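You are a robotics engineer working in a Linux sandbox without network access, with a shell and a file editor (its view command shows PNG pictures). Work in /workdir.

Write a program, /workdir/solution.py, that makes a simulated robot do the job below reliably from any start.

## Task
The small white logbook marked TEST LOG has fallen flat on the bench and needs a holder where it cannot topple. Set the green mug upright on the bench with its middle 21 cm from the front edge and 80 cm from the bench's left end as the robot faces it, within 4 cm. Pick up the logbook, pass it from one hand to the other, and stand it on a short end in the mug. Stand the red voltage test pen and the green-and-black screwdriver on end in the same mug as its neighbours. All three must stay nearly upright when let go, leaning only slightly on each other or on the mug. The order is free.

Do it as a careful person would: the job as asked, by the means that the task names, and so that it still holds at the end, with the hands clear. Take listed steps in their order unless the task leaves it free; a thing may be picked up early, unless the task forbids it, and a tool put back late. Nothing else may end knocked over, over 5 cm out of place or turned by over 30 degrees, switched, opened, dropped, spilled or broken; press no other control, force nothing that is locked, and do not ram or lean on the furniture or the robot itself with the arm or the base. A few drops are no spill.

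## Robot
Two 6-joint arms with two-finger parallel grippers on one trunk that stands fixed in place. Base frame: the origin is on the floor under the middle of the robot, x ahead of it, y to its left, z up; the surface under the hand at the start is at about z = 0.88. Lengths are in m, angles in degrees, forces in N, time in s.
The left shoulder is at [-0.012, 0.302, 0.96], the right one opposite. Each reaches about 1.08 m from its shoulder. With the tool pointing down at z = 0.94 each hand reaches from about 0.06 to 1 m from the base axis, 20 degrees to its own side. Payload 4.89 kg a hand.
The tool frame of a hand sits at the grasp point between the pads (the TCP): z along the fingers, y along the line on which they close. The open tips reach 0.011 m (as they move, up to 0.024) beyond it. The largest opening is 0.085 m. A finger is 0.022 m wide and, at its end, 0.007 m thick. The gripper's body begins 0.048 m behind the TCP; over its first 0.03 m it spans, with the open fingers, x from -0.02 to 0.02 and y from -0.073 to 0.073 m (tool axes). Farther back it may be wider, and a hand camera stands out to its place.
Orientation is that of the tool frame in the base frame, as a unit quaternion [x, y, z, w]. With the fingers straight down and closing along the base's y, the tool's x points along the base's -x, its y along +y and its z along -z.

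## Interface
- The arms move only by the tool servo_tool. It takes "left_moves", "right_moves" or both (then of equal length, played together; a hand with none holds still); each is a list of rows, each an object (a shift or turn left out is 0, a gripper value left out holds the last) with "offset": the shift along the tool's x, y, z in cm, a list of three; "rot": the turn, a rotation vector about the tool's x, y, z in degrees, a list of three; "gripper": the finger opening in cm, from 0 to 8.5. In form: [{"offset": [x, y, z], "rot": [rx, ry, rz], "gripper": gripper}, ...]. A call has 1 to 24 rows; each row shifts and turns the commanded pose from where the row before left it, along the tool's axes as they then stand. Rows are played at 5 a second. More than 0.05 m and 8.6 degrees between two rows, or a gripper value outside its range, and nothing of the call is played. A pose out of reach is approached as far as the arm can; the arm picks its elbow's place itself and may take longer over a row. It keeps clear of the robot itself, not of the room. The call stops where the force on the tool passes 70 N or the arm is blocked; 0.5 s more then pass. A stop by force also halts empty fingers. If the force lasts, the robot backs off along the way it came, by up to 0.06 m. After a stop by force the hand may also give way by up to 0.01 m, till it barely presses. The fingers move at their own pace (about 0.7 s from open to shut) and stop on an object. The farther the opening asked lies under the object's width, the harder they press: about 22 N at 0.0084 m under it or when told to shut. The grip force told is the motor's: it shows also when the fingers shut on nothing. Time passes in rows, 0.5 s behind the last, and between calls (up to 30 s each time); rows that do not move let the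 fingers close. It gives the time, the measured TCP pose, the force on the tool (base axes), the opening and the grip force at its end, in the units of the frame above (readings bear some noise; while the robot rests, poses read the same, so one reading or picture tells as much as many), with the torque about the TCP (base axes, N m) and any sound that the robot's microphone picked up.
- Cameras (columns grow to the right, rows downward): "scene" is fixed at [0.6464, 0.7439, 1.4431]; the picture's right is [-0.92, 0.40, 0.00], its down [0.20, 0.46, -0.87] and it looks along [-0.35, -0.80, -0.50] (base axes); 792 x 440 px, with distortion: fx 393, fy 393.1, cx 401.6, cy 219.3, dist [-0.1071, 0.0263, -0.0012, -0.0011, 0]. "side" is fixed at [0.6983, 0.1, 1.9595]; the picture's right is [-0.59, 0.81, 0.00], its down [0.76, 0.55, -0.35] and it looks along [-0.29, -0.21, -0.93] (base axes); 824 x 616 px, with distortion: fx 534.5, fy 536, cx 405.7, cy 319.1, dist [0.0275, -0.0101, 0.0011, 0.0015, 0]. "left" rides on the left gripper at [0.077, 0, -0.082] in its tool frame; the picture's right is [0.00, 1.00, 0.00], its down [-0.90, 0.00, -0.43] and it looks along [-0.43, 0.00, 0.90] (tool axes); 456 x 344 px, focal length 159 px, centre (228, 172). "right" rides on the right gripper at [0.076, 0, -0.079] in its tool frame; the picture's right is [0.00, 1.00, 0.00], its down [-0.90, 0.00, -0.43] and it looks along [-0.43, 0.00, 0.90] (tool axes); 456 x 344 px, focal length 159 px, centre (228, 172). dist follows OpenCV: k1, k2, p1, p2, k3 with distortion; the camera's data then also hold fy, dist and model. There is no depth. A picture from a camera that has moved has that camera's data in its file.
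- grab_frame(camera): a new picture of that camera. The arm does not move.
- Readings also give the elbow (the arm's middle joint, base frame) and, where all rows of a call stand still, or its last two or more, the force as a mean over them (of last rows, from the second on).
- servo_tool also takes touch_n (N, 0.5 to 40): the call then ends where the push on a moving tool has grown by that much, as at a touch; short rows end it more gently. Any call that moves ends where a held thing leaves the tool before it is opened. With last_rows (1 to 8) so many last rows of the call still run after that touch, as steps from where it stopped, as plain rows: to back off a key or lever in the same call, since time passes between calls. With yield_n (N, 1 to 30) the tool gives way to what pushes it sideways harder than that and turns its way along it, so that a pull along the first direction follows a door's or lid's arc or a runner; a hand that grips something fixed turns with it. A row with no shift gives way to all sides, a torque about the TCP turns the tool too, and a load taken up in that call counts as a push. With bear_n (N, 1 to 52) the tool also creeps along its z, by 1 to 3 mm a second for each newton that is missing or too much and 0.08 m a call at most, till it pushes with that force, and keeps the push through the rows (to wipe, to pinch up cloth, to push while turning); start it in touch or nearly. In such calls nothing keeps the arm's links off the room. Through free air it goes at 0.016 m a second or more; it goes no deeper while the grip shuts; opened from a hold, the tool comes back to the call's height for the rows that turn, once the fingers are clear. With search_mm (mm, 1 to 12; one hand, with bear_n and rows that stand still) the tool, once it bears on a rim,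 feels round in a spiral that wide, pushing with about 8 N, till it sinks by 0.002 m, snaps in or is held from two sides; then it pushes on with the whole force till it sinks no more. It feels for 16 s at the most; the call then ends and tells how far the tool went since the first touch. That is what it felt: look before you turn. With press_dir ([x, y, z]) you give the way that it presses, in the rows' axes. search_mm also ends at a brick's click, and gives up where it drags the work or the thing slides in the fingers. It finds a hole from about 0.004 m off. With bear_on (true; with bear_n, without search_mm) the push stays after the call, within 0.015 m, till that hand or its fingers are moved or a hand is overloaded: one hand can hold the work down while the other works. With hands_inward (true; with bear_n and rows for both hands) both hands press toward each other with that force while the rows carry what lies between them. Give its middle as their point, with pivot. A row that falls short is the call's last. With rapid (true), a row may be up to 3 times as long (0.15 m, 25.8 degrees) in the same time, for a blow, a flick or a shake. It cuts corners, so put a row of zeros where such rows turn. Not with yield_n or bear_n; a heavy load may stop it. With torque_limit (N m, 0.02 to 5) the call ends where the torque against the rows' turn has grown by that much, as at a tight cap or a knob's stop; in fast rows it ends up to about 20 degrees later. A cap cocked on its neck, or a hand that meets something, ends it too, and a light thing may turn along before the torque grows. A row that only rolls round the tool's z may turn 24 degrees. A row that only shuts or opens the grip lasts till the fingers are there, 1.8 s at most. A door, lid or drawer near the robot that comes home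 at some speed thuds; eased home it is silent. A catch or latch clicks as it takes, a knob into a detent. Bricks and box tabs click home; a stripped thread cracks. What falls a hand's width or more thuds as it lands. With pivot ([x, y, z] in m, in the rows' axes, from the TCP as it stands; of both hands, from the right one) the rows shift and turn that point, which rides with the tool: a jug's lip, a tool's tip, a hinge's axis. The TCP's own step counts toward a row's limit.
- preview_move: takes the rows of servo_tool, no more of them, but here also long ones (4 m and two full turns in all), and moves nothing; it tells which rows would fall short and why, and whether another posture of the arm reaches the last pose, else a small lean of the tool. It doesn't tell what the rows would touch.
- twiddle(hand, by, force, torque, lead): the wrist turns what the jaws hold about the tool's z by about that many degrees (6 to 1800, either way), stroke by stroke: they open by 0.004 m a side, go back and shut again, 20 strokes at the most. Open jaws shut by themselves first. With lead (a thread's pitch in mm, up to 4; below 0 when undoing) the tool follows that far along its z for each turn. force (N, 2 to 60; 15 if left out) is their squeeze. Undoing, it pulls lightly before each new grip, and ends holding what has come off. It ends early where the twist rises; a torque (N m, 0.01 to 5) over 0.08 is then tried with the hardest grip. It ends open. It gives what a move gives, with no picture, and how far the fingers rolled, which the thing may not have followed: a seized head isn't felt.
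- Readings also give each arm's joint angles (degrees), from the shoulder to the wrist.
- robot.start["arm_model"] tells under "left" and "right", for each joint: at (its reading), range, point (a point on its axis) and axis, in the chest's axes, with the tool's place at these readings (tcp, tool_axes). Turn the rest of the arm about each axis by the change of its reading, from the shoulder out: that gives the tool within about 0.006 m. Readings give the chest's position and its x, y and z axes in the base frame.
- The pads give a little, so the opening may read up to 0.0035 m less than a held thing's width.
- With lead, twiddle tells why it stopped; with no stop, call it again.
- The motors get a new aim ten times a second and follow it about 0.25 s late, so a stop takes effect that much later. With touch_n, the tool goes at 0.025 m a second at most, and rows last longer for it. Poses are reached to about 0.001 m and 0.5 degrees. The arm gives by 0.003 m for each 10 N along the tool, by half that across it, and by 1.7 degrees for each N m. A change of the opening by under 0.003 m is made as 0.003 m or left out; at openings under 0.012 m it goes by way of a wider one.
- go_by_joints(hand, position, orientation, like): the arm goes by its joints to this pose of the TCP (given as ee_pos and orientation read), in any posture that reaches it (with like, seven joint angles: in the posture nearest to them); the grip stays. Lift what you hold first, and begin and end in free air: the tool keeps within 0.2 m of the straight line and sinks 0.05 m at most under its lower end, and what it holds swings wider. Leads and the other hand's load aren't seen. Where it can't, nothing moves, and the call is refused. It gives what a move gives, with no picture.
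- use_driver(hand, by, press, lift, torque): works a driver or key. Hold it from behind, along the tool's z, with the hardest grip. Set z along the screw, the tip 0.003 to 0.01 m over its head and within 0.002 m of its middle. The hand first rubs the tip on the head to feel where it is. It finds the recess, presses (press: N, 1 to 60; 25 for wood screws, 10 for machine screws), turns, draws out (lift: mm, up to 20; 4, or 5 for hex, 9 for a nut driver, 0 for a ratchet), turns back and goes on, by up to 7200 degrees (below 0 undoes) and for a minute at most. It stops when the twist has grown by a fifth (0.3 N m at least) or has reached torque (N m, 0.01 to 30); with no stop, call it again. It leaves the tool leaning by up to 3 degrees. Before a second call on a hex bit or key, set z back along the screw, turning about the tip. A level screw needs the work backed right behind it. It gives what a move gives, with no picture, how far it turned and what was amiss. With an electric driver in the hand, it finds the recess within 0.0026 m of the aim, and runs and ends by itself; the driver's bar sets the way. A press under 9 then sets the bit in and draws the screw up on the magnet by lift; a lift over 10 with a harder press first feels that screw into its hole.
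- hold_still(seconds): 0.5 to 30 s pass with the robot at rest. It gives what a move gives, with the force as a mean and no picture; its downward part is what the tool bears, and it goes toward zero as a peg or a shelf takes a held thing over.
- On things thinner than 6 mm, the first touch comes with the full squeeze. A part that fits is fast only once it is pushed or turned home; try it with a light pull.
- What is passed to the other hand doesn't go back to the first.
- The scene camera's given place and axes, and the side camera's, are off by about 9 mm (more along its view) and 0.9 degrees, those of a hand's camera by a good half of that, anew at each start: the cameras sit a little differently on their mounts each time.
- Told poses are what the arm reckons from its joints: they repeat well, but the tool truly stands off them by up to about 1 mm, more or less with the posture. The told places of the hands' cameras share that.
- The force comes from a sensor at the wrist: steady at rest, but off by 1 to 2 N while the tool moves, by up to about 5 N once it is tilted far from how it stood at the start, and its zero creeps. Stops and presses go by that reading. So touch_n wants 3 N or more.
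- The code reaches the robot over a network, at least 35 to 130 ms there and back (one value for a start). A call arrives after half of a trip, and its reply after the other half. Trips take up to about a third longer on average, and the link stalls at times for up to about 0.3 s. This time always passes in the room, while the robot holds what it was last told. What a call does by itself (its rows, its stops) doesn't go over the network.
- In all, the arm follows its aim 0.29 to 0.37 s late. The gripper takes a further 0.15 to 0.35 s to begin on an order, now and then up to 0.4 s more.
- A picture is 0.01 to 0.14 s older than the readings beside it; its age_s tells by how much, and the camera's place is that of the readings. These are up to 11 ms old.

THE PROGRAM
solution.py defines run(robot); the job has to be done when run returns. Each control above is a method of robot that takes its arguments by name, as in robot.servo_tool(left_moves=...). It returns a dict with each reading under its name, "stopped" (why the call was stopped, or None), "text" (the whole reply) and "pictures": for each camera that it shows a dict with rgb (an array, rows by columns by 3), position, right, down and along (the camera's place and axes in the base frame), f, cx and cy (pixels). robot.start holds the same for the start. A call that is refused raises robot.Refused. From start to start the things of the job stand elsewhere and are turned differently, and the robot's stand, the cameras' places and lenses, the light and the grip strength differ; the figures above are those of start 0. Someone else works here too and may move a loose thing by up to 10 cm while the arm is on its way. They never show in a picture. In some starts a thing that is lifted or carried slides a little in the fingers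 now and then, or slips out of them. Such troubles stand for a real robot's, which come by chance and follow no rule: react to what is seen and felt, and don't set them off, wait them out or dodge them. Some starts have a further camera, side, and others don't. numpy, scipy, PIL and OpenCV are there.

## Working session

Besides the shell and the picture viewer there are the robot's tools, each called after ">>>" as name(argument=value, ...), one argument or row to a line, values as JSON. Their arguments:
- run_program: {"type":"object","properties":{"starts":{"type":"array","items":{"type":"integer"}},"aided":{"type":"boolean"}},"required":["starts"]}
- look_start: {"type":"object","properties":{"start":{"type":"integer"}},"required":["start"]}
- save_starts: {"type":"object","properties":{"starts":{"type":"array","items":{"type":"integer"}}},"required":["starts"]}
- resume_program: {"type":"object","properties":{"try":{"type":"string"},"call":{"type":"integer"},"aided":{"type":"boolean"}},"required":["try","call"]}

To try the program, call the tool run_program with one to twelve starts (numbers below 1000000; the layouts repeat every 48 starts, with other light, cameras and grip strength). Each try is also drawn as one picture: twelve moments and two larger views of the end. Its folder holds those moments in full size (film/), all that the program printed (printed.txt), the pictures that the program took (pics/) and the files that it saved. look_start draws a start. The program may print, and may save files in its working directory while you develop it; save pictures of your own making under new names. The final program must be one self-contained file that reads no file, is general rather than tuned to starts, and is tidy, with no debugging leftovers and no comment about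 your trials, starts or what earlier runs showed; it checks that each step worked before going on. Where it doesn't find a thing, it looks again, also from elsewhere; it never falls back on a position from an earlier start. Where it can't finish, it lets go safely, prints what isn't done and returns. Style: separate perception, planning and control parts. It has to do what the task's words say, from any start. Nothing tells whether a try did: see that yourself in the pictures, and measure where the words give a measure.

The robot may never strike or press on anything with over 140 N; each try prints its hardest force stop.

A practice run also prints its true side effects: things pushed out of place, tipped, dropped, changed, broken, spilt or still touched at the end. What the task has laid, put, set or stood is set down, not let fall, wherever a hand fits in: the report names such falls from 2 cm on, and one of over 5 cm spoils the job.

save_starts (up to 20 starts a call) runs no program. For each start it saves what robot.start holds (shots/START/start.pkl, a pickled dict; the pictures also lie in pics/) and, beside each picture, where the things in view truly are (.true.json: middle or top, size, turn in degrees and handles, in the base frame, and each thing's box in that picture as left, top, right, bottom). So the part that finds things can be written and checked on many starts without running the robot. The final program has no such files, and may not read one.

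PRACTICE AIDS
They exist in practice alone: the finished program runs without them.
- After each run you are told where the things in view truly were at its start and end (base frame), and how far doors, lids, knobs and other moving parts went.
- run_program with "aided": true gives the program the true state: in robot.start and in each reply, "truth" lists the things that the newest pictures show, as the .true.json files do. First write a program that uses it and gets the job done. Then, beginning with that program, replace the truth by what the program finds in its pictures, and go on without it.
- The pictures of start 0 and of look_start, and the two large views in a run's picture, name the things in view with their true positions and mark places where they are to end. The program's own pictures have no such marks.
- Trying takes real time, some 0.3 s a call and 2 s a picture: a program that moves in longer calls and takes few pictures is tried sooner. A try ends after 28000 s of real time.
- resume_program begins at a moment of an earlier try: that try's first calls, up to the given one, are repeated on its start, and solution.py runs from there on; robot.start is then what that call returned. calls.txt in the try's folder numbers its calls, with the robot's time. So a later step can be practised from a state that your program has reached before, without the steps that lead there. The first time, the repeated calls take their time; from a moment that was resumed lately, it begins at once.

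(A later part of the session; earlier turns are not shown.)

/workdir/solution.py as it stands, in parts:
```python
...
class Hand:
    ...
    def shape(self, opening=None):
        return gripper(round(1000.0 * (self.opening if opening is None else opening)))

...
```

View /workdir/runs/018_start44/film.png

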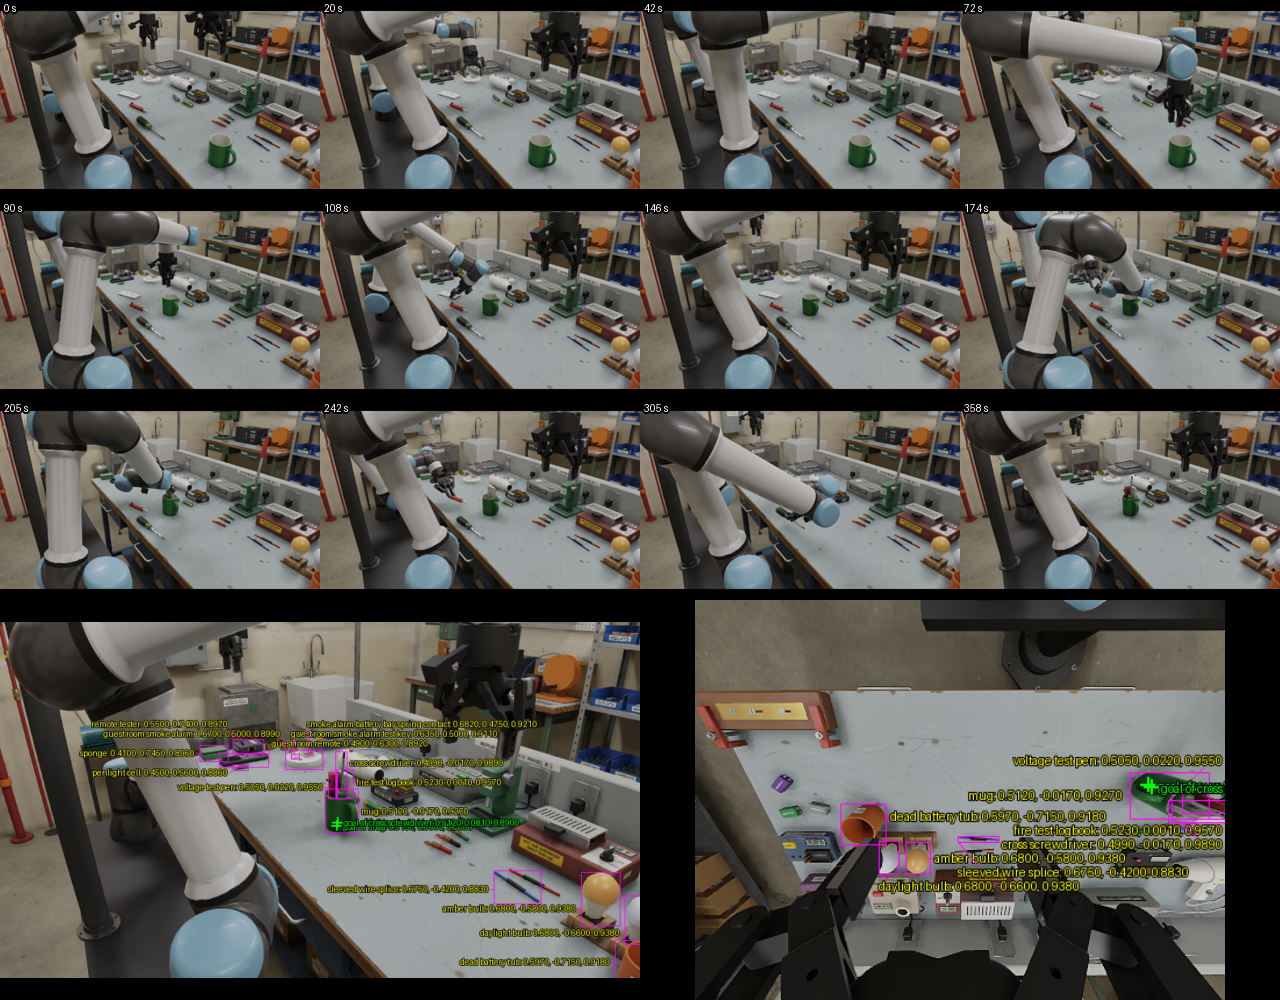

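View /workdir/runs/018_start600014/film.png

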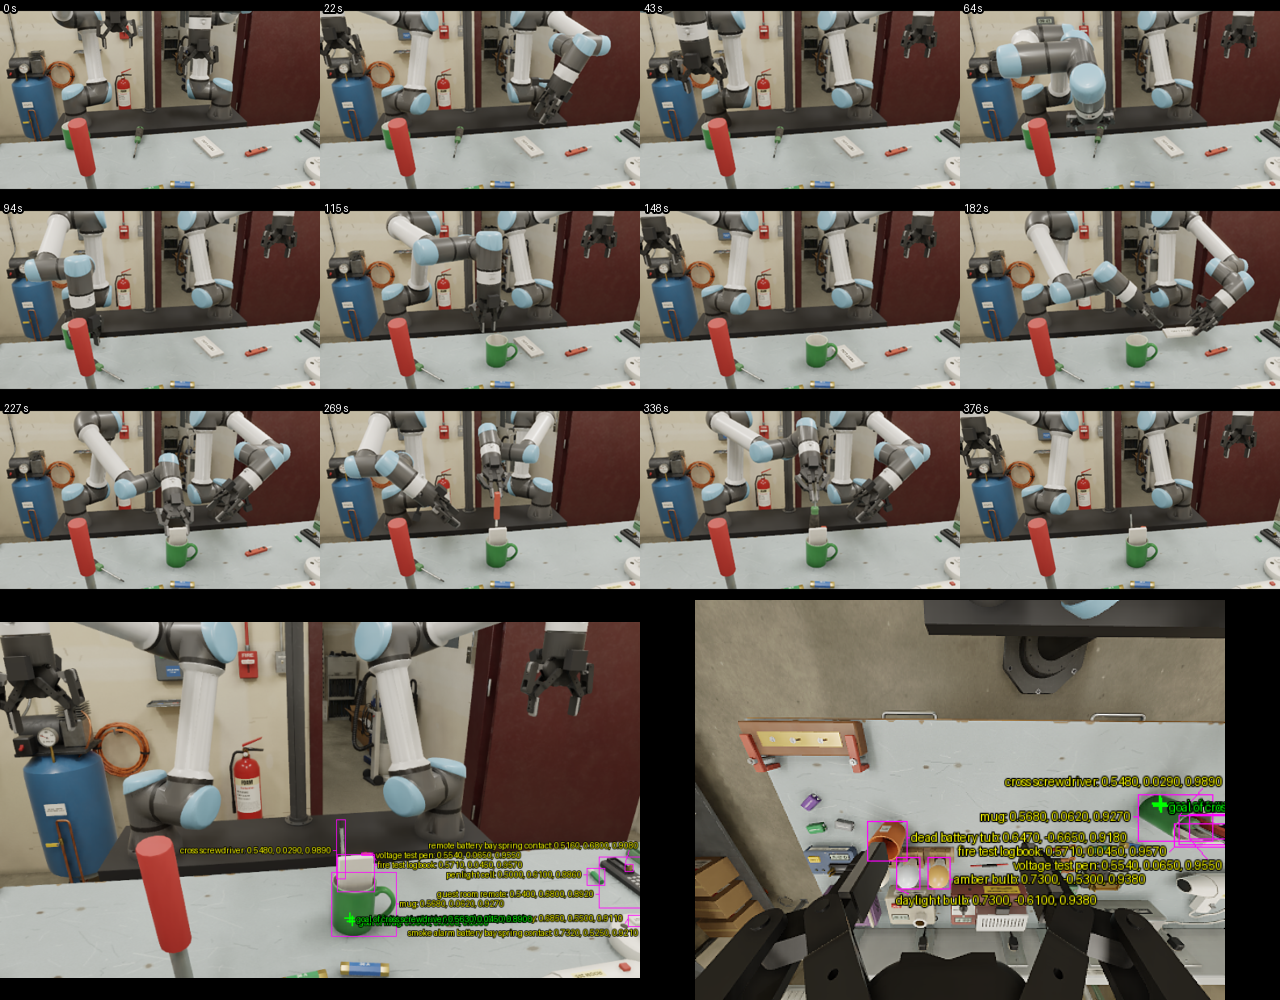

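```bash
cd /workdir && cat > dev/final_measure.py <<'EOF'
import numpy as np
rows = {
40:((0.73,0.0),(0.569,0.113),65,(0.571,0.096,0.957),(0.554,0.118,0.955),(0.548,0.08,0.989)),
41:((0.68,0.0),(0.521,0.113),59,(0.522,0.097,0.957),(0.506,0.118,0.955),(0.494,0.088,0.988)),
42:((0.78,-0.1),(0.617,0.013),68,(0.619,-0.003,0.957),(0.603,0.014,0.954),(0.593,-0.012,0.988)),
43:((0.78,-0.1),(0.625,-0.013),-44,(0.622,-0.001,0.957),(0.605,0.02,0.955),(0.599,-0.018,0.989)),
44:((0.68,-0.1),(0.512,-0.017),-92,(0.523,0.001,0.957),(0.505,0.022,0.955),(0.499,-0.017,0.989)),
45:((0.73,0.0),(0.547,0.105),172,(0.574,0.103,0.957),(0.556,0.123,0.955),(0.547,0.094,0.988)),
46:((0.73,-0.05),(0.551,0.038),-133,(0.572,0.051,0.957),(0.549,0.068,0.955),(0.548,0.034,0.989)),
47:((0.68,0.0),(0.496,0.096),-158,(0.522,0.103,0.957),(0.506,0.119,0.955),(0.496,0.093,0.988)),
500003:((0.73,0.0),(0.554,0.11),124,(0.573,0.096,0.957),(0.557,0.116,0.955),(0.55,0.079,0.989)),
600014:((0.73,-0.05),(0.568,0.062),71,(0.571,0.045,0.957),(0.554,0.065,0.955),(0.548,0.029,0.989)),
700025:((0.68,0.0),(0.522,0.111),60,(0.522,0.095,0.957),(0.507,0.116,0.955),(0.499,0.079,0.989)),
800036:((0.73,-0.05),(0.565,0.065),80,(0.57,0.047,0.957),(0.554,0.067,0.955),(0.548,0.03,0.989)),
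}
for s,(b,m,t,bk,pn,sd) in rows.items():
    goal=np.array(b)+(-0.17,0.10); m=np.array(m)
    ax=m-0.019*np.array([np.cos(np.radians(t)),np.sin(np.radians(t))])
    print(s,"axis off %.1f cm, box middle off %.1f cm"%(100*np.linalg.norm(ax-goal),100*np.linalg.norm(m-goal)),
      " from axis (mm):",[int(1000*np.linalg.norm(np.array(p[:2])-ax)) for p in (bk,pn,sd)])
EOF
python dev/final_measure.py
echo; sed -n 55,85p runs/018_start600014/calls.txt | cut -c1-200; ls runs/018_start600014/pics | grep png | tr '\n' ' '
echo; echo; sed -n 45,72p runs/018_start44/calls.txt | cut -c1-200; ls runs/018_start44/pics | grep png | tr '\n' ' '
```

```text
40 axis off 0.4 cm, box middle off 1.6 cm  from axis (mm): [10, 23, 20]
41 axis off 0.4 cm, box middle off 1.7 cm  from axis (mm): [10, 21, 19]
42 axis off 0.5 cm, box middle off 1.5 cm  from axis (mm): [9, 19, 18]
43 axis off 0.1 cm, box middle off 2.0 cm  from axis (mm): [10, 20, 21]
44 axis off 0.3 cm, box middle off 1.7 cm  from axis (mm): [10, 21, 23]
45 axis off 0.6 cm, box middle off 1.4 cm  from axis (mm): [8, 22, 20]
46 axis off 0.4 cm, box middle off 1.5 cm  from axis (mm): [8, 21, 23]
47 axis off 0.5 cm, box middle off 1.5 cm  from axis (mm): [8, 17, 20]
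500003 axis off 0.7 cm, box middle off 1.2 cm  from axis (mm): [8, 23, 21]
600014 axis off 0.6 cm, box middle off 1.4 cm  from axis (mm): [9, 22, 20]
700025 axis off 0.6 cm, box middle off 1.6 cm  from axis (mm): [9, 22, 20]
800036 axis off 0.4 cm, box middle off 1.6 cm  from axis (mm): [8, 22, 21]

55 103.9 s servo_tool
56 105.2 s servo_tool
57 108.7 s servo_tool
58 112.4 s servo_tool
59 113.8 s servo_tool
60 115.3 s servo_tool
61 117.0 s servo_tool
62 117.1 s grab_frame
63 119.1 s servo_tool
64 119.2 s grab_frame
65 122.7 s servo_tool
66 126.1 s servo_tool
67 126.2 s grab_frame
68 127.8 s servo_tool
69 131.6 s servo_tool
70 134.2 s servo_tool
71 135.7 s servo_tool
72 139.1 s servo_tool
73 142.2 s servo_tool
74 142.3 s grab_frame
75 145.3 s servo_tool
76 145.4 s grab_frame
77 147.6 s servo_tool
78 151.2 s servo_tool
79 151.2 s grab_frame
80 154.2 s servo_tool
81 154.3 s grab_frame
82 160.3 s servo_tool
83 163.9 s servo_tool
84 163.9 s grab_frame
85 165.5 s servo_tool
000_left.png 000_right.png 000_scene.png 000_side.png 004_left.png 006_left.png 008_left.png 011_left.png 013_left.png 015_left.png 018_left.png 022_left.png 024_left.png 029_right.png 032_right.png 034_right.png 036_right.png 039_right.png 041_right.png 045_right.png 047_right.png 051_right.png 055_right.png 065_right.png 069_right.png 079_right.png 081_right.png 085_left.png 094_left.png 096_left.png 100_right.png 102_right.png 106_left.png 110_left.png 116_right.png 117_left.png 128_right.png 129_left.png 146_right.png 148_right.png 151_left.png 155_left.png 160_left.png 161_right.png 178_left.png 180_left.png 183_right.png 187_right.png 192_right.png 193_left.png 209_right.png 211_right.png 

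45 79.8 s servo_tool
46 83.2 s servo_tool
47 86.7 s servo_tool
48 88.2 s servo_tool
49 89.6 s servo_tool
50 91.3 s servo_tool
51 91.4 s grab_frame
52 93.3 s servo_tool
53 93.4 s grab_frame
54 96.7 s servo_tool
55 100.2 s servo_tool
56 100.3 s grab_frame
57 101.9 s servo_tool
58 105.8 s servo_tool
59 105.8 s grab_frame
60 108.1 s servo_tool
61 109.5 s servo_tool
62 112.0 s servo_tool
63 113.4 s servo_tool
64 117.0 s servo_tool
65 120.5 s servo_tool
66 120.5 s grab_frame
67 122.5 s servo_tool
68 122.5 s grab_frame
69 125.7 s servo_tool
70 128.8 s servo_tool
71 128.9 s grab_frame
72 131.9 s servo_tool
000_left.png 000_right.png 000_scene.png 000_side.png 004_left.png 006_left.png 008_left.png 011_left.png 013_left.png 015_left.png 018_left.png 022_left.png 024_left.png 029_right.png 032_right.png 034_right.png 036_right.png 039_right.png 041_right.png 045_right.png 047_right.png 050_right.png 054_right.png 064_right.png 066_right.png 070_left.png 074_left.png 083_right.png 085_right.png 089_left.png 091_left.png 095_right.png 097_right.png 101_left.png 105_left.png 111_right.png 112_left.png 123_right.png 124_left.png 141_right.png 143_right.png 147_left.png 150_left.png 156_left.png 157_right.png 173_left.png 176_left.png 179_right.png 182_right.png 188_right.png 189_left.png 205_right.png 207_right.png 
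```

```bash
cd /workdir && mkdir -p /tmp/fin && python - <<'EOF'
import cv2, numpy as np, glob, os
def sheet(paths, out, cols, w=456):
    ims=[]
    for p in paths:
        im=cv2.imread(p); im=cv2.resize(im,(w,int(im.shape[0]*w/im.shape[1])))
        cv2.putText(im,p.split('start')[-1].replace('/pics/',' '),(4,16),0,0.5,(0,255,255),1)
        ims.append(im)
    h=max(i.shape[0] for i in ims)
    ims=[cv2.copyMakeBorder(i,0,h-i.shape[0],0,0,0) for i in ims]
    while len(ims)%cols: ims.append(np.zeros_like(ims[0]))
    cv2.imwrite(out,np.vstack([np.hstack(ims[i:i+cols]) for i in range(0,len(ims),cols)]))
d='runs/018_start600014/pics/'
e='runs/018_start44/pics/'
sheet([d+n+'.png' for n in ['079_right','081_right','085_left','094_left','096_left','106_left']]+[e+n+'.png' for n in ['070_left','074_left','089_left']],'/tmp/fin/setbacks.png',3)
last=[]
for s in [40,41,42,43,44,45,46,47,500003,600014,700025,800036]:
    ps=sorted(glob.glob(f'runs/018_start{s}/pics/*.png'))
    last.append(ps[-1])
sheet(last,'/tmp/fin/last.png',4,400)
EOF
sed -n 1480,1560p solution.py
```

```text
    def search(self, shape):
        """Look over the bench for a thing that is lost, from other sides if need be."""
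        scene = self.scene
        for stations in SEARCH_ROUNDS:
            if shape in scene.lost:
                views = [view for hand in self.hands for view in self.views_from(hand, stations, scene.goal)]
                self.note_things(views, [thing for thing in THINGS if thing not in scene.standing])
                scene.clutter.carve(views, scene.things)
        if shape in scene.lost:
            raise Setback(f"the {shape.name} was not found")

    def look_again(self, shape, hand):
        """Bring the pose of a thing before the hand up to date, and tell by how much that has changed it."""
        before = self.scene.things[shape]
        frame = find(shape, [hand.look()], self.scene.bench, [before])
        if frame is None:
            self.scene.lost.add(shape)
            raise Setback(f"the {shape.name} is no longer where it was")
        if shape is LOGBOOK and frame[:3, 2] @ before[:3, 2] < 0.0:
            frame = reversed_end(shape, frame)
        self.scene.note(shape, frame)
        return displacement(shape, before, frame)

    def measure_mug(self, views, held=()):
        fit = fit_mug(views, self.scene.things[MUG], [*held, *self.scene.besides(MUG)])
        if fit.support < 0.5:
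            self.scene.lost.add(MUG)
            raise Setback("the mug is no longer where it was")
        self.scene.note(MUG, fit.frame)

    def measure_grip(self, hand, views):
        fit = fit_held(hand.load, views, hand.load_pose, self.scene.things.items())
        if fit.support < 0.45:
            raise Setback(f"the {hand.load.name} is not seen in the hand as it should be")
        hand.grip = np.linalg.inv(hand.pose) @ fit.frame

    def inspect(self):
        """Look at the mug from above, and note what does not stand in it as it should."""
        scene = self.scene
        hand = min(self.hands, key=lambda one: level_distance(one.pose[:3, 3], scene.goal))
        views = self.views_from(hand, MUG_STATIONS, scene.things[MUG][:3, 3])
        self.measure_mug(views)
        for shape in [shape for shape in LONG_THINGS if shape in scene.standing]:
            fit = fit_standing(shape, views, scene.things[shape], scene.besides(shape))
            if fit.support < 0.35:
                scene.standing.remove(shape)
                scene.lost.add(shape)
                continue
            scene.note(shape, fit.frame)
            in_the_way = len(scene.standing) < len(LONG_THINGS) and scene.off_seat(shape) > 0.01
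            if in_the_way or lean_of(fit.frame) > MOST_LEAN:
                self.askew.add(shape)
        self.inspected = True

    # ------------------------------------------------------------------------- taking and putting down

    def take(self, shape, grasps_for):
        """Grasp a thing on the bench and lift it clear. Returns the hand, or None if no grasp has room."""
        scene = self.scene
        self.search(shape)
        for _ in range(TRIES):
            options = shape, grasps_for(shape, scene.things[shape]), self.hands_for(shape)
            choice = scene.best_grasp(*options)
            if choice is None and grasps_for is not slanted_grasps:
                choice = scene.best_grasp(*options, clutter_height=0.05)
            if choice is None:
                return None
            hand, grasp = choice
            scene.note(shape, grasp.frame)
            self.park(hand.other)
            scene.failed_grasps.append((hand, grasp.tool))
            self.travel(hand, shifted(grasp.tool, HOVER * UP), grasp.opening)
            if self.look_again(shape, hand) > 0.012:
                continue
            tool = scene.things[shape] @ grasp.hold
            hand.move(shifted(tool, HOVER * UP))
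            hand.feel(tool)
            short = np.linalg.norm(hand.pose[:3, 3] - tool[:3, 3]) > 0.004
            if short or self.look_again(shape, hand) > 0.01 or not hand.close_on(shape, grasp.hold, grasp.width):
                break
            scene.failed_grasps.pop()
```

View /tmp/fin/setbacks.png

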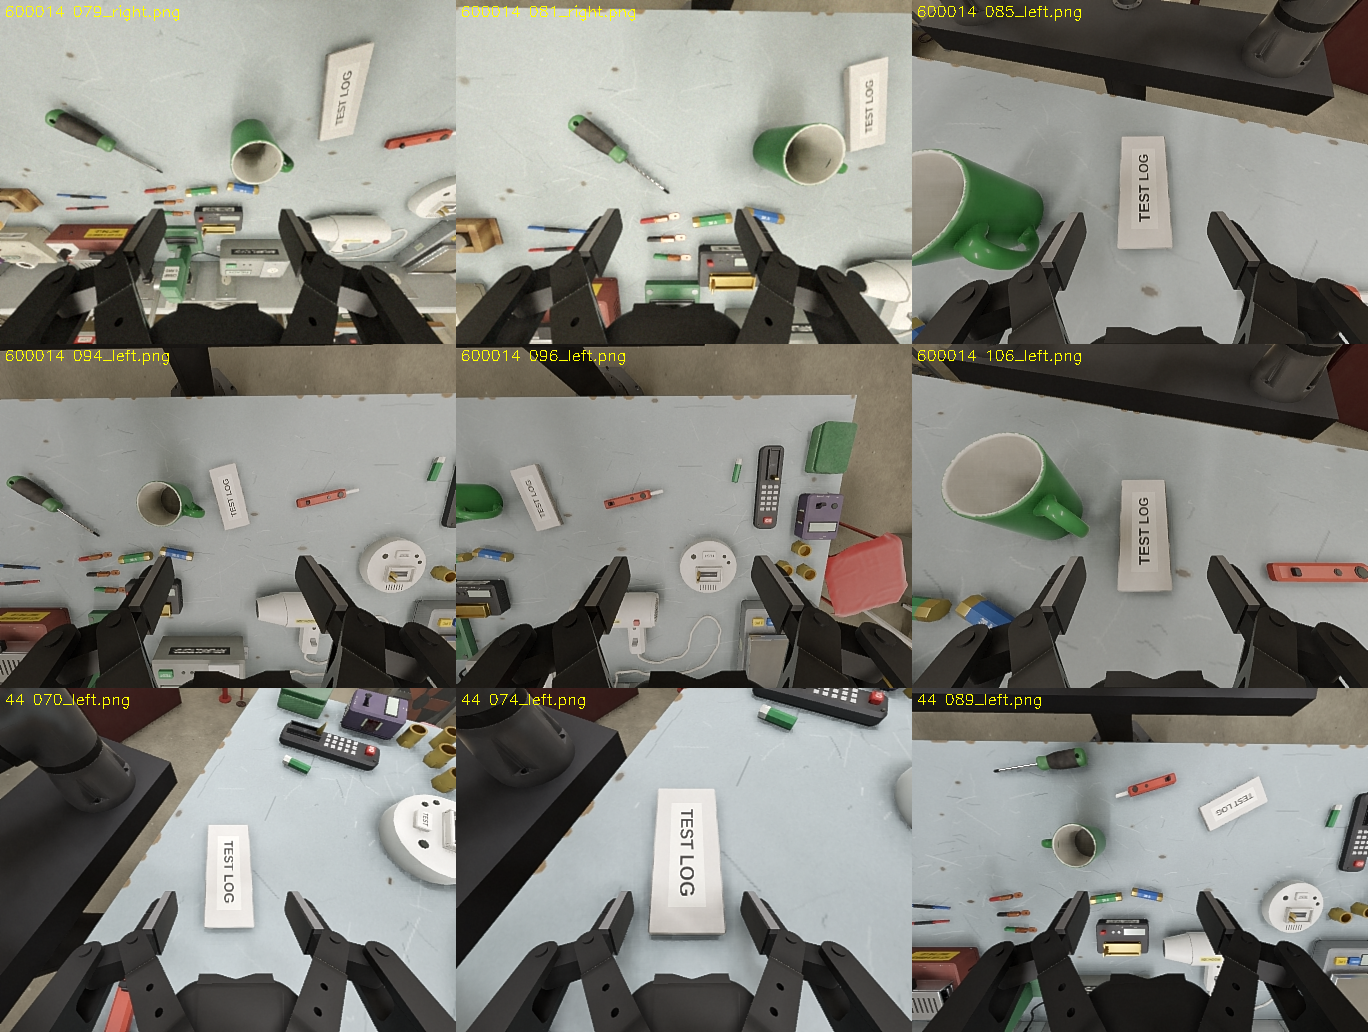

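View /tmp/fin/last.png

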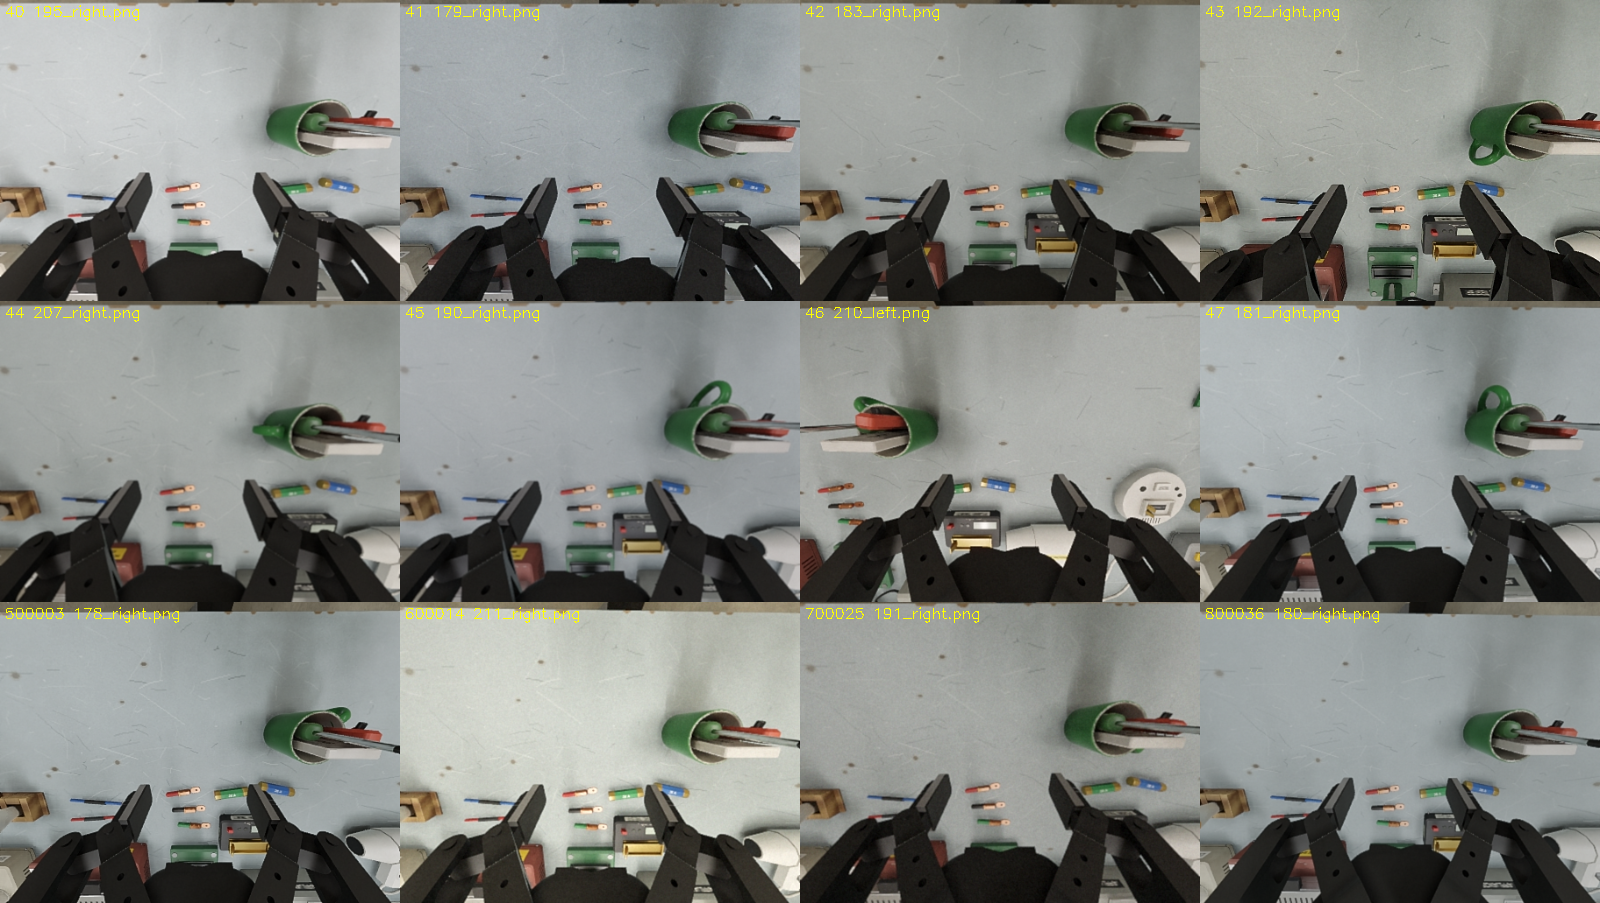

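```bash
cd /workdir && cp solution.py /tmp/fin/solution_final.py && cat > solution.py <<'EOF'
import cv2
def run(robot):
    s = robot.start
    print(s.get("text"))
    print("stopped:", s.get("stopped"))
    for cam in ("left", "scene", "side"):
        r = robot.grab_frame(camera=cam)
        for t in r.get("truth", []):
            if any(k in str(t) for k in ("'mug'", "logbook")):
                print(cam, t)
EOF
```

```text
(no output)
```

>>> resume_program(
  try="018_start600014",
  call=69,
  aided=true,
)

```text
start 600014: the program ran to its end; ended at 132 s after 3 calls; force stops 0; side effects: fire log is still touched; fire log was dragged, not carried; picture: runs/019_start600014/film.png
truly, at the start (base frame, m): mug middle [0.406, -0.334, 0.927], turned 70.0 degrees; repair bench top top [0.73, -0.05, 0.88], turned -90.0 degrees; fire test logbook middle [0.49, 0.191, 0.886], turned -165.0 degrees; voltage test pen middle [0.557, 0.383, 0.888], turned 103.0 degrees; cross screwdriver middle [0.424, -0.092, 0.895], turned -10.0 degrees; voltage test pen switch middle [0.569, 0.335, 0.899], turned to -20.0 degrees (shut -20.0, open 20.0); cartridge fuse middle [0.69, 0.039, 0.89], turned 78.0 degrees; cartridge fuse middle [0.7, -0.061, 0.89], turned 98.0 degrees
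truly, at the end (base frame, m): mug middle [0.568, 0.062, 0.927], turned 71.0 degrees; repair bench top top [0.73, -0.05, 0.88], turned -90.0 degrees; fire test logbook middle [0.558, 0.167, 0.886], turned -166.0 degrees; voltage test pen middle [0.557, 0.383, 0.888], turned 103.0 degrees; cross screwdriver middle [0.58, -0.221, 0.895], turned 50.0 degrees; voltage test pen switch middle [0.569, 0.335, 0.899], turned to -20.0 degrees (shut -20.0, open 20.0); cartridge fuse middle [0.69, 0.039, 0.89], turned 78.0 degrees; battery drawer middle [0.519, -0.05, 0.757], slid to 0.0 (shut 0.0, open 0.36); cartridge fuse middle [0.7, -0.061, 0.89], turned 98.0 degrees; guest room hair dryer middle [0.873, 0.325, 0.915], turned -90.0 degrees; guest room hair dryer reset key middle [0.82, 0.39, 0.953], slid to -0.0 (shut 0.0, open 0.003); hand tool drawer middle [0.519, 0.51, 0.757], slid to 0.0 (shut 0.0, open 0.36); fuse tester middle [0.8, -0.021, 0.9], turned -90.0 degrees; fuse tester switch middle [0.775, -0.066, 0.915], turned to -20.0 degrees (shut -20.0, open 20.0); smoke alarm battery bay spring contact middle [0.732, 0.525, 0.921], slid to -0.0 (shut 0.0, open 0.006); guest room smoke alarm test key middle [0.685, 0.55, 0.911], slid to -0.0 (shut 0.0, open 0.003)
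truly, parts that move: voltage test pen switch turns from -20 (shut) to 20 (open) degrees: -20 at the start, -20 to -20 on the way, -20 at the end; remote battery bay spring contact slides from 0 (shut) to 8 (open) mm: -0 at the start, -0 to -0 on the way, -0 at the end; guest room smoke alarm test key slides from 0 (shut) to 3 (open) mm: -0 at the start, -0 to -0 on the way, -0 at the end; guest room remote power key slides from 0 (shut) to 3 (open) mm: -0 at the start, -0 to -0 on the way, -0 at the end; smoke alarm battery bay spring contact slides from 0 (shut) to 6 (open) mm: -0 at the start, -0 to -0 on the way, -0 at the end; counting scale sample key slides from 0 (shut) to 3 (open) mm: -0 at the start, -0 to -0 on the way, -0 at the end; counting scale zero key slides from 0 (shut) to 3 (open) mm: -0 at the start, -0 to -0 on the way, -0 at the end; guest room hair dryer reset key slides from 0 (shut) to 3 (open) mm: -0 at the start, -0 to -0 on the way, -0 at the end
time: 131.6
left_ee_pos: [0.5414, 0.2043, 0.9072]
left_orientation: [-0.12, 0.916, -0.051, -0.379]
left_wrist_force: [-0.3, -2.0, 0.7]
left_ft_torque: [0.13, -0.05, -0.18]
left_gripper_width: 0.0851
left_finger_force: 0.1
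left_joint angles: [3.3, 32.7, 0.0, 83.1, 72.4, 77.1, 13.0]
left_elbow: [0.2889, 0.4, 1.3181]
right_ee_pos: [0.4207, -0.4798, 1.2413]
right_orientation: [-0.001, 1.0, -0.001, 0.0]
right_wrist_force: [0.2, 0.1, 0.3]
right_ft_torque: [-0.02, 0.03, 0.0]
right_gripper_width: 0.0851
right_finger_force: 0.1
right_joint angles: [-30.8, -18.3, 0.0, 90.5, 72.3, 90.1, -31.0]
right_elbow: [-0.051, -0.3462, 1.364]
left joints allow a turn about the tool's z of: [180.0, -160.0]
chest position: [0.0, -0.0001, 0.9599]
chest axes: [[1.0, 0.0, 0.0], [0.0, 1.0, 0.0], [0.0, 0.0, 1.0]]
stopped in row 16 (left hand): the force on the tool changed by as much as was asked; the commanded pose now lies on the row's line, as far along as the tool got
stopped: stopped in row 16 (left hand): the force on the tool changed by as much as was asked; the commanded pose now lies on the row's line, as far along as the tool got
left {'name': 'mug', 'centre': [0.568, 0.062, 0.927], 'size': [0.116, 0.078, 0.095], 'yaw': 71.0, 'tilt': 0, 'foot_top_z': [0.88, 0.975], 'handles': [[0.585, 0.113, 0.935]]}
left {'name': 'fire test logbook', 'centre': [0.558, 0.167, 0.886], 'size': [0.14, 0.06, 0.012], 'yaw': -166.0, 'tilt': 0, 'foot_top_z': [0.88, 0.892]}
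scene {'name': 'mug', 'centre': [0.568, 0.062, 0.927], 'size': [0.116, 0.078, 0.095], 'yaw': 71.0, 'tilt': 0, 'foot_top_z': [0.88, 0.975], 'handles': [[0.585, 0.113, 0.935]]}
scene {'name': 'fire test logbook', 'centre': [0.558, 0.167, 0.886], 'size': [0.14, 0.06, 0.012], 'yaw': -166.0, 'tilt': 0, 'foot_top_z': [0.88, 0.892]}
side {'name': 'mug', 'centre': [0.568, 0.062, 0.927], 'size': [0.116, 0.078, 0.095], 'yaw': 71.0, 'tilt': 0, 'foot_top_z': [0.88, 0.975], 'handles': [[0.585, 0.113, 0.935]]}
side {'name': 'fire test logbook', 'centre': [0.558, 0.167, 0.886], 'size': [0.14, 0.06, 0.012], 'yaw': -166.0, 'tilt': 0, 'foot_top_z': [0.88, 0.892]}
```

>>> resume_program(
  try="018_start600014",
  call=68,
  aided=true,
)

```text
start 600014: the program ran to its end; ended at 128 s after 3 calls; force stops 0; side effects: none; picture: runs/020_start600014/film.png
truly, at the start (base frame, m): mug middle [0.406, -0.334, 0.927], turned 70.0 degrees; repair bench top top [0.73, -0.05, 0.88], turned -90.0 degrees; fire test logbook middle [0.49, 0.191, 0.886], turned -165.0 degrees; voltage test pen middle [0.557, 0.383, 0.888], turned 103.0 degrees; cross screwdriver middle [0.424, -0.092, 0.895], turned -10.0 degrees; voltage test pen switch middle [0.569, 0.335, 0.899], turned to -20.0 degrees (shut -20.0, open 20.0); cartridge fuse middle [0.69, 0.039, 0.89], turned 78.0 degrees; cartridge fuse middle [0.7, -0.061, 0.89], turned 98.0 degrees
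truly, at the end (base frame, m): mug middle [0.568, 0.062, 0.927], turned 71.0 degrees; repair bench top top [0.73, -0.05, 0.88], turned -90.0 degrees; fire test logbook middle [0.49, 0.191, 0.886], turned -165.0 degrees; voltage test pen middle [0.557, 0.383, 0.888], turned 103.0 degrees; cross screwdriver middle [0.58, -0.221, 0.895], turned 50.0 degrees; voltage test pen switch middle [0.569, 0.335, 0.899], turned to -20.0 degrees (shut -20.0, open 20.0); cartridge fuse middle [0.69, 0.039, 0.89], turned 78.0 degrees; cartridge fuse middle [0.7, -0.061, 0.89], turned 98.0 degrees; guest room hair dryer middle [0.873, 0.325, 0.915], turned -90.0 degrees; battery drawer middle [0.519, -0.05, 0.757], slid to 0.0 (shut 0.0, open 0.36); guest room hair dryer reset key middle [0.82, 0.39, 0.953], slid to -0.0 (shut 0.0, open 0.003); fuse tester middle [0.8, -0.021, 0.9], turned -90.0 degrees; fuse tester switch middle [0.775, -0.066, 0.915], turned to -20.0 degrees (shut -20.0, open 20.0); smoke alarm battery bay spring contact middle [0.732, 0.525, 0.921], slid to -0.0 (shut 0.0, open 0.006); guest room smoke alarm test key middle [0.685, 0.55, 0.911], slid to -0.0 (shut 0.0, open 0.003); fuse tester clips spring contact middle [0.82, -0.06, 0.923], slid to -0.0 (shut 0.0, open 0.007)
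truly, parts that move: voltage test pen switch turns from -20 (shut) to 20 (open) degrees: -20 at the start, -20 to -20 on the way, -20 at the end; remote battery bay spring contact slides from 0 (shut) to 8 (open) mm: -0 at the start, -0 to -0 on the way, -0 at the end; guest room smoke alarm test key slides from 0 (shut) to 3 (open) mm: -0 at the start, -0 to -0 on the way, -0 at the end; guest room remote power key slides from 0 (shut) to 3 (open) mm: -0 at the start, -0 to -0 on the way, -0 at the end; smoke alarm battery bay spring contact slides from 0 (shut) to 6 (open) mm: -0 at the start, -0 to -0 on the way, -0 at the end; counting scale sample key slides from 0 (shut) to 3 (open) mm: -0 at the start, -0 to -0 on the way, -0 at the end; counting scale zero key slides from 0 (shut) to 3 (open) mm: -0 at the start, -0 to -0 on the way, -0 at the end; guest room hair dryer reset key slides from 0 (shut) to 3 (open) mm: -0 at the start, -0 to -0 on the way, -0 at the end
time: 127.8
left_ee_pos: [0.5414, 0.2043, 0.9726]
left_orientation: [-0.116, 0.917, -0.048, -0.379]
left_wrist_force: [-0.3, -2.4, -0.3]
left_mean force: [-0.23, -2.35, -0.24]
left_ft_torque: [0.17, -0.06, -0.18]
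left_gripper_width: 0.0851
left_finger_force: 0.1
left_joint angles: [3.4, 29.5, 0.0, 77.9, 63.9, 77.4, 12.9]
left_elbow: [0.2682, 0.401, 1.3301]
right_ee_pos: [0.4206, -0.4799, 1.2412]
right_orientation: [-0.001, 1.0, -0.001, 0.0]
right_wrist_force: [-0.1, 0.1, 0.5]
right_mean force: [-0.11, 0.06, 0.32]
right_ft_torque: [-0.02, -0.02, -0.01]
right_gripper_width: 0.0851
right_finger_force: 0.1
right_joint angles: [-30.8, -18.3, 0.0, 90.5, 72.3, 90.1, -31.0]
right_elbow: [-0.051, -0.346, 1.3638]
left joints allow a turn about the tool's z of: [180.0, -160.0]
chest position: [0.0, -0.0001, 0.9599]
chest axes: [[1.0, 0.0, 0.0], [0.0, 1.0, 0.0], [0.0, 0.0, 1.0]]
stopped: None
left {'name': 'mug', 'centre': [0.568, 0.062, 0.927], 'size': [0.116, 0.078, 0.095], 'yaw': 71.0, 'tilt': 0, 'foot_top_z': [0.88, 0.975], 'handles': [[0.585, 0.113, 0.935]]}
left {'name': 'fire test logbook', 'centre': [0.49, 0.191, 0.886], 'size': [0.14, 0.06, 0.012], 'yaw': -165.0, 'tilt': 0, 'foot_top_z': [0.88, 0.892]}
scene {'name': 'mug', 'centre': [0.568, 0.062, 0.927], 'size': [0.116, 0.078, 0.095], 'yaw': 71.0, 'tilt': 0, 'foot_top_z': [0.88, 0.975], 'handles': [[0.585, 0.113, 0.935]]}
scene {'name': 'fire test logbook', 'centre': [0.49, 0.191, 0.886], 'size': [0.14, 0.06, 0.012], 'yaw': -165.0, 'tilt': 0, 'foot_top_z': [0.88, 0.892]}
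side {'name': 'mug', 'centre': [0.568, 0.062, 0.927], 'size': [0.116, 0.078, 0.095], 'yaw': 71.0, 'tilt': 0, 'foot_top_z': [0.88, 0.975], 'handles': [[0.585, 0.113, 0.935]]}
side {'name': 'fire test logbook', 'centre': [0.49, 0.191, 0.886], 'size': [0.14, 0.06, 0.012], 'yaw': -165.0, 'tilt': 0, 'foot_top_z': [0.88, 0.892]}
```

```bash
cd /workdir && cat > solution.py <<'EOF'
def run(robot):
    seen = {}
    for cam in ("left", "right", "scene"):
        for t in robot.grab_frame(camera=cam).get("truth", []):
            if t["name"] in ("mug", "fire test logbook", "voltage test pen", "cross screwdriver"):
                seen[t["name"]] = t
    for t in seen.values():
        print(t)
EOF
tail -n 2 runs/018_start800036/calls.txt runs/018_start500003/calls.txt; grep -n "class View" -A42 /tmp/fin/solution_final.py | head -80; grep -n "^def fit_standing" -A40 /tmp/fin/solution_final.py; cat runs/018_start40/pics/195_right.json
```

```text
==> runs/018_start800036/calls.txt <==
149 308.2 s servo_tool
150 311.5 s servo_tool

==> runs/018_start500003/calls.txt <==
149 305.7 s servo_tool
150 309.2 s servo_tool
283:class View:
284-    """A hand camera's picture, with its geometry and its paints told apart against the bench's colour."""
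285-
286-    def __init__(self, picture, mount, grippers=()):
287-        self.grippers = list(grippers)
288-        self.rgb = picture["rgb"].astype(np.float32)
289-        self.told_position = np.array(picture["position"], dtype=float)
290-        told = np.column_stack([picture["right"], picture["down"], picture["along"]])
291-        self.told_axes = Rotation.from_matrix(told).as_matrix()
292-        self.lens = np.array([[picture["f"], 0.0, picture["cx"] - 0.5],
293-                              [0.0, picture["f"], picture["cy"] - 0.5], [0.0, 0.0, 1.0]])
294-        self.set_mount(mount)
295-        self._sort_paints()
296-
297-    def set_mount(self, mount):
298-        """Correct the told pose by a shift and a turn in the camera's own axes, and by the arm's error in height."""
299-        self.position = self.told_position + self.told_axes @ mount[:3] + mount[6] * UP
300-        self.axes = self.told_axes @ turn(mount[3:6])
301-
302-    def project(self, points):
303-        rays = (points - self.position) @ self.axes @ self.lens.T
304-        return rays[..., :2] / np.maximum(rays[..., 2:], 1e-3)
305-
306-    def leeway(self, point):
307-        """By how many pixels an edge at a point may be off, through blur and the errors of the camera's pose."""
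308-        return 1.0 + 0.0012 * self.lens[0, 0] / max(np.linalg.norm(point - self.position), 0.05)
309-
310-    def rays(self, pixels):
311-        return np.column_stack([pixels, np.ones(len(pixels))]) @ np.linalg.inv(self.lens).T @ self.axes.T
312-
313-    def on_level(self, pixels, z):
314-        rays = self.rays(pixels)
315-        return self.position + rays * (z - self.position[2]) / rays[:, 2:]
316-
317-    def shows(self, pixels, border=1):
318-        height, width = self.rgb.shape[:2]
319-        return np.all((pixels >= border) & (pixels <= [width - 1 - border, height - 1 - border]), axis=-1)
320-
321-    @staticmethod
322-    def read(image, pixels):
323-        """The image's values at an array of pixels of one or two dimensions."""
324-        table = np.atleast_2d(pixels[..., 0]), np.atleast_2d(pixels[..., 1])
325-        values = cv2.remap(image, *(half.astype(np.float32) for half in table), cv2.INTER_LINEAR)
830:def fit_standing(shape, views, guess, others):
831-    """The pose of a thing in the mug, which is among the others: as guessed, or else fallen some way across it."""
832-    def fit_from(start):
833-        return fit_shape(shape, views, start, [0.003, 0.003, 0.001, 5.0, 5.0, 8.0], 0.0, others, reaches=(6, 3, 3))
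834-
835-    expected = fit_from(guess)
836-    if expected.support > 0.7:
837-        return expected
838-    floor = dict(others)[MUG][:3, 3] + MUG_FLOOR * UP
839-    play = np.sqrt((MUG_RADIUS - MUG_WALL) ** 2 - (shape.width / 2.0) ** 2) - shape.thickness / 2.0
840-    spots = [floor + play * heading(way) for way in range(0, 360, 45)]
841-    fallen = max((fit_from(standing_pose(foot, at_rim, yaw_of(guess))) for foot in spots for at_rim in spots),
842-                 key=lambda fit: fit.support * (fit.seen > expected.seen / 2))
843-    return fallen if fallen.support > expected.support + 0.25 else expected
844-
845-
846-# =============================================================================
847-# Planning
848-# =============================================================================
849-
850-def unit(vectors):
851-    return vectors / np.maximum(np.linalg.norm(vectors, axis=-1, keepdims=True), 1e-9)
852-
853-
854-def angle_about(axis, start, end):
855-    return np.arctan2(np.sum(np.cross(start, end) * axis, axis=-1), np.sum(start * end, axis=-1))
856-
857-
858-class Arm:
859-    """An arm's kinematics in the posture it starts in: elbow up, wrist down."""
860-
861-    LEAST_REACH = 0.24
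862-    ELBOW_BENDS = (20.0, 155.0)
863-    LINK_RADII = (0.075, 0.06, 0.06, 0.05, 0.05, 0.05, 0.045)
864-    BEADS_PER_LINK = (3, 9, 3, 9, 3, 3, 3)
865-
866-    def __init__(self, model, chest):
867-        moving = np.any(model["axis"], axis=1)
868-        points = apply(chest, np.array(model["point"])[moving])
869-        joint_axes = np.array(model["axis"])[moving] @ chest[:3, :3].T
870-        tool = chest @ pose(model["tcp"], np.transpose(model["tool_axes"]))
{"position": [0.5416, -0.0724, 1.1694], "right": [-0.004, 1.0, -0.0022], "down": [0.9732, 0.0045, 0.2299], "along": [0.2299, -0.0012, -0.9732], "f": 158.7, "cx": 228.0, "cy": 172.0, "age_s": 0.032}
```

>>> resume_program(
  try="018_start800036",
  call=150,
  aided=true,
)

```text
start 800036: the program ran to its end; ended at 312 s after 3 calls; force stops 0; side effects: none; picture: runs/021_start800036/film.png
truly, at the start (base frame, m): mug middle [0.436, -0.459, 0.927], turned 82.0 degrees; repair bench top top [0.73, -0.05, 0.88], turned -90.0 degrees; fire test logbook middle [0.462, 0.278, 0.886], turned -108.0 degrees; voltage test pen middle [0.605, 0.232, 0.888], turned -113.0 degrees; cross screwdriver middle [0.436, 0.014, 0.895], turned -106.0 degrees; cable lug middle [0.7, -0.164, 0.886], turned 99.0 degrees; sleeved wire splice middle [0.725, -0.37, 0.883], turned 85.0 degrees
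truly, at the end (base frame, m): mug middle [0.565, 0.065, 0.927], turned 80.0 degrees; repair bench top top [0.73, -0.05, 0.88], turned -90.0 degrees; fire test logbook middle [0.57, 0.047, 0.957], turned 10.0 degrees; voltage test pen middle [0.554, 0.067, 0.955], turned -93.0 degrees; cross screwdriver middle [0.548, 0.03, 0.989], turned -107.0 degrees; penlight cell middle [0.5, 0.61, 0.886], turned 170.0 degrees; remote battery bay spring contact middle [0.516, 0.68, 0.908], slid to -0.0 (shut 0.0, open 0.008); guest room remote middle [0.54, 0.68, 0.892], turned -90.0 degrees; guest room smoke alarm test key middle [0.685, 0.55, 0.911], slid to -0.0 (shut 0.0, open 0.003); amber bulb middle [0.73, -0.53, 0.938], turned 90.0 degrees; guest room remote power key middle [0.608, 0.68, 0.899], slid to -0.0 (shut 0.0, open 0.003); dead battery tub middle [0.647, -0.665, 0.918], turned 90.0 degrees; daylight bulb middle [0.73, -0.61, 0.938], turned 90.0 degrees; smoke alarm battery bay spring contact middle [0.732, 0.525, 0.921], slid to -0.0 (shut 0.0, open 0.006)
truly, parts that move: remote battery bay spring contact slides from 0 (shut) to 8 (open) mm: -0 at the start, -0 to -0 on the way, -0 at the end; guest room smoke alarm test key slides from 0 (shut) to 3 (open) mm: -0 at the start, -0 to -0 on the way, -0 at the end; guest room remote power key slides from 0 (shut) to 3 (open) mm: -0 at the start, -0 to -0 on the way, -0 at the end; smoke alarm battery bay spring contact slides from 0 (shut) to 6 (open) mm: -0 at the start, -0 to -0 on the way, -0 at the end; remote tester switch turns from -20 (shut) to 20 (open) degrees: -20 at the start, -20 to -20 on the way, -20 at the end; voltage test pen switch turns from -20 (shut) to 20 (open) degrees: -20 at the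 start, -20 to -19.8 on the way, -19.8 at the end; guest room hair dryer reset key slides from 0 (shut) to 3 (open) mm: -0 at the start, -0 to -0 on the way, -0 at the end; fuse tester switch turns from -20 (shut) to 20 (open) degrees: -20 at the start, -20 to -20 on the way, -20 at the end
{'name': 'mug', 'centre': [0.565, 0.065, 0.927], 'size': [0.116, 0.078, 0.095], 'yaw': 80.0, 'tilt': 0, 'foot_top_z': [0.88, 0.975], 'handles': [[0.575, 0.118, 0.935]]}
{'name': 'fire test logbook', 'centre': [0.57, 0.047, 0.957], 'size': [0.14, 0.06, 0.012], 'yaw': 10.0, 'tilt': 90, 'foot_top_z': [0.887, 1.027]}
{'name': 'voltage test pen', 'centre': [0.554, 0.067, 0.955], 'size': [0.135, 0.02, 0.017], 'yaw': -93.0, 'tilt': 90, 'foot_top_z': [0.887, 1.023]}
{'name': 'cross screwdriver', 'centre': [0.548, 0.03, 0.989], 'size': [0.204, 0.034, 0.031], 'yaw': -107.0, 'tilt': 92, 'foot_top_z': [0.886, 1.092], 'handles': [[0.55, 0.035, 0.933]]}
```

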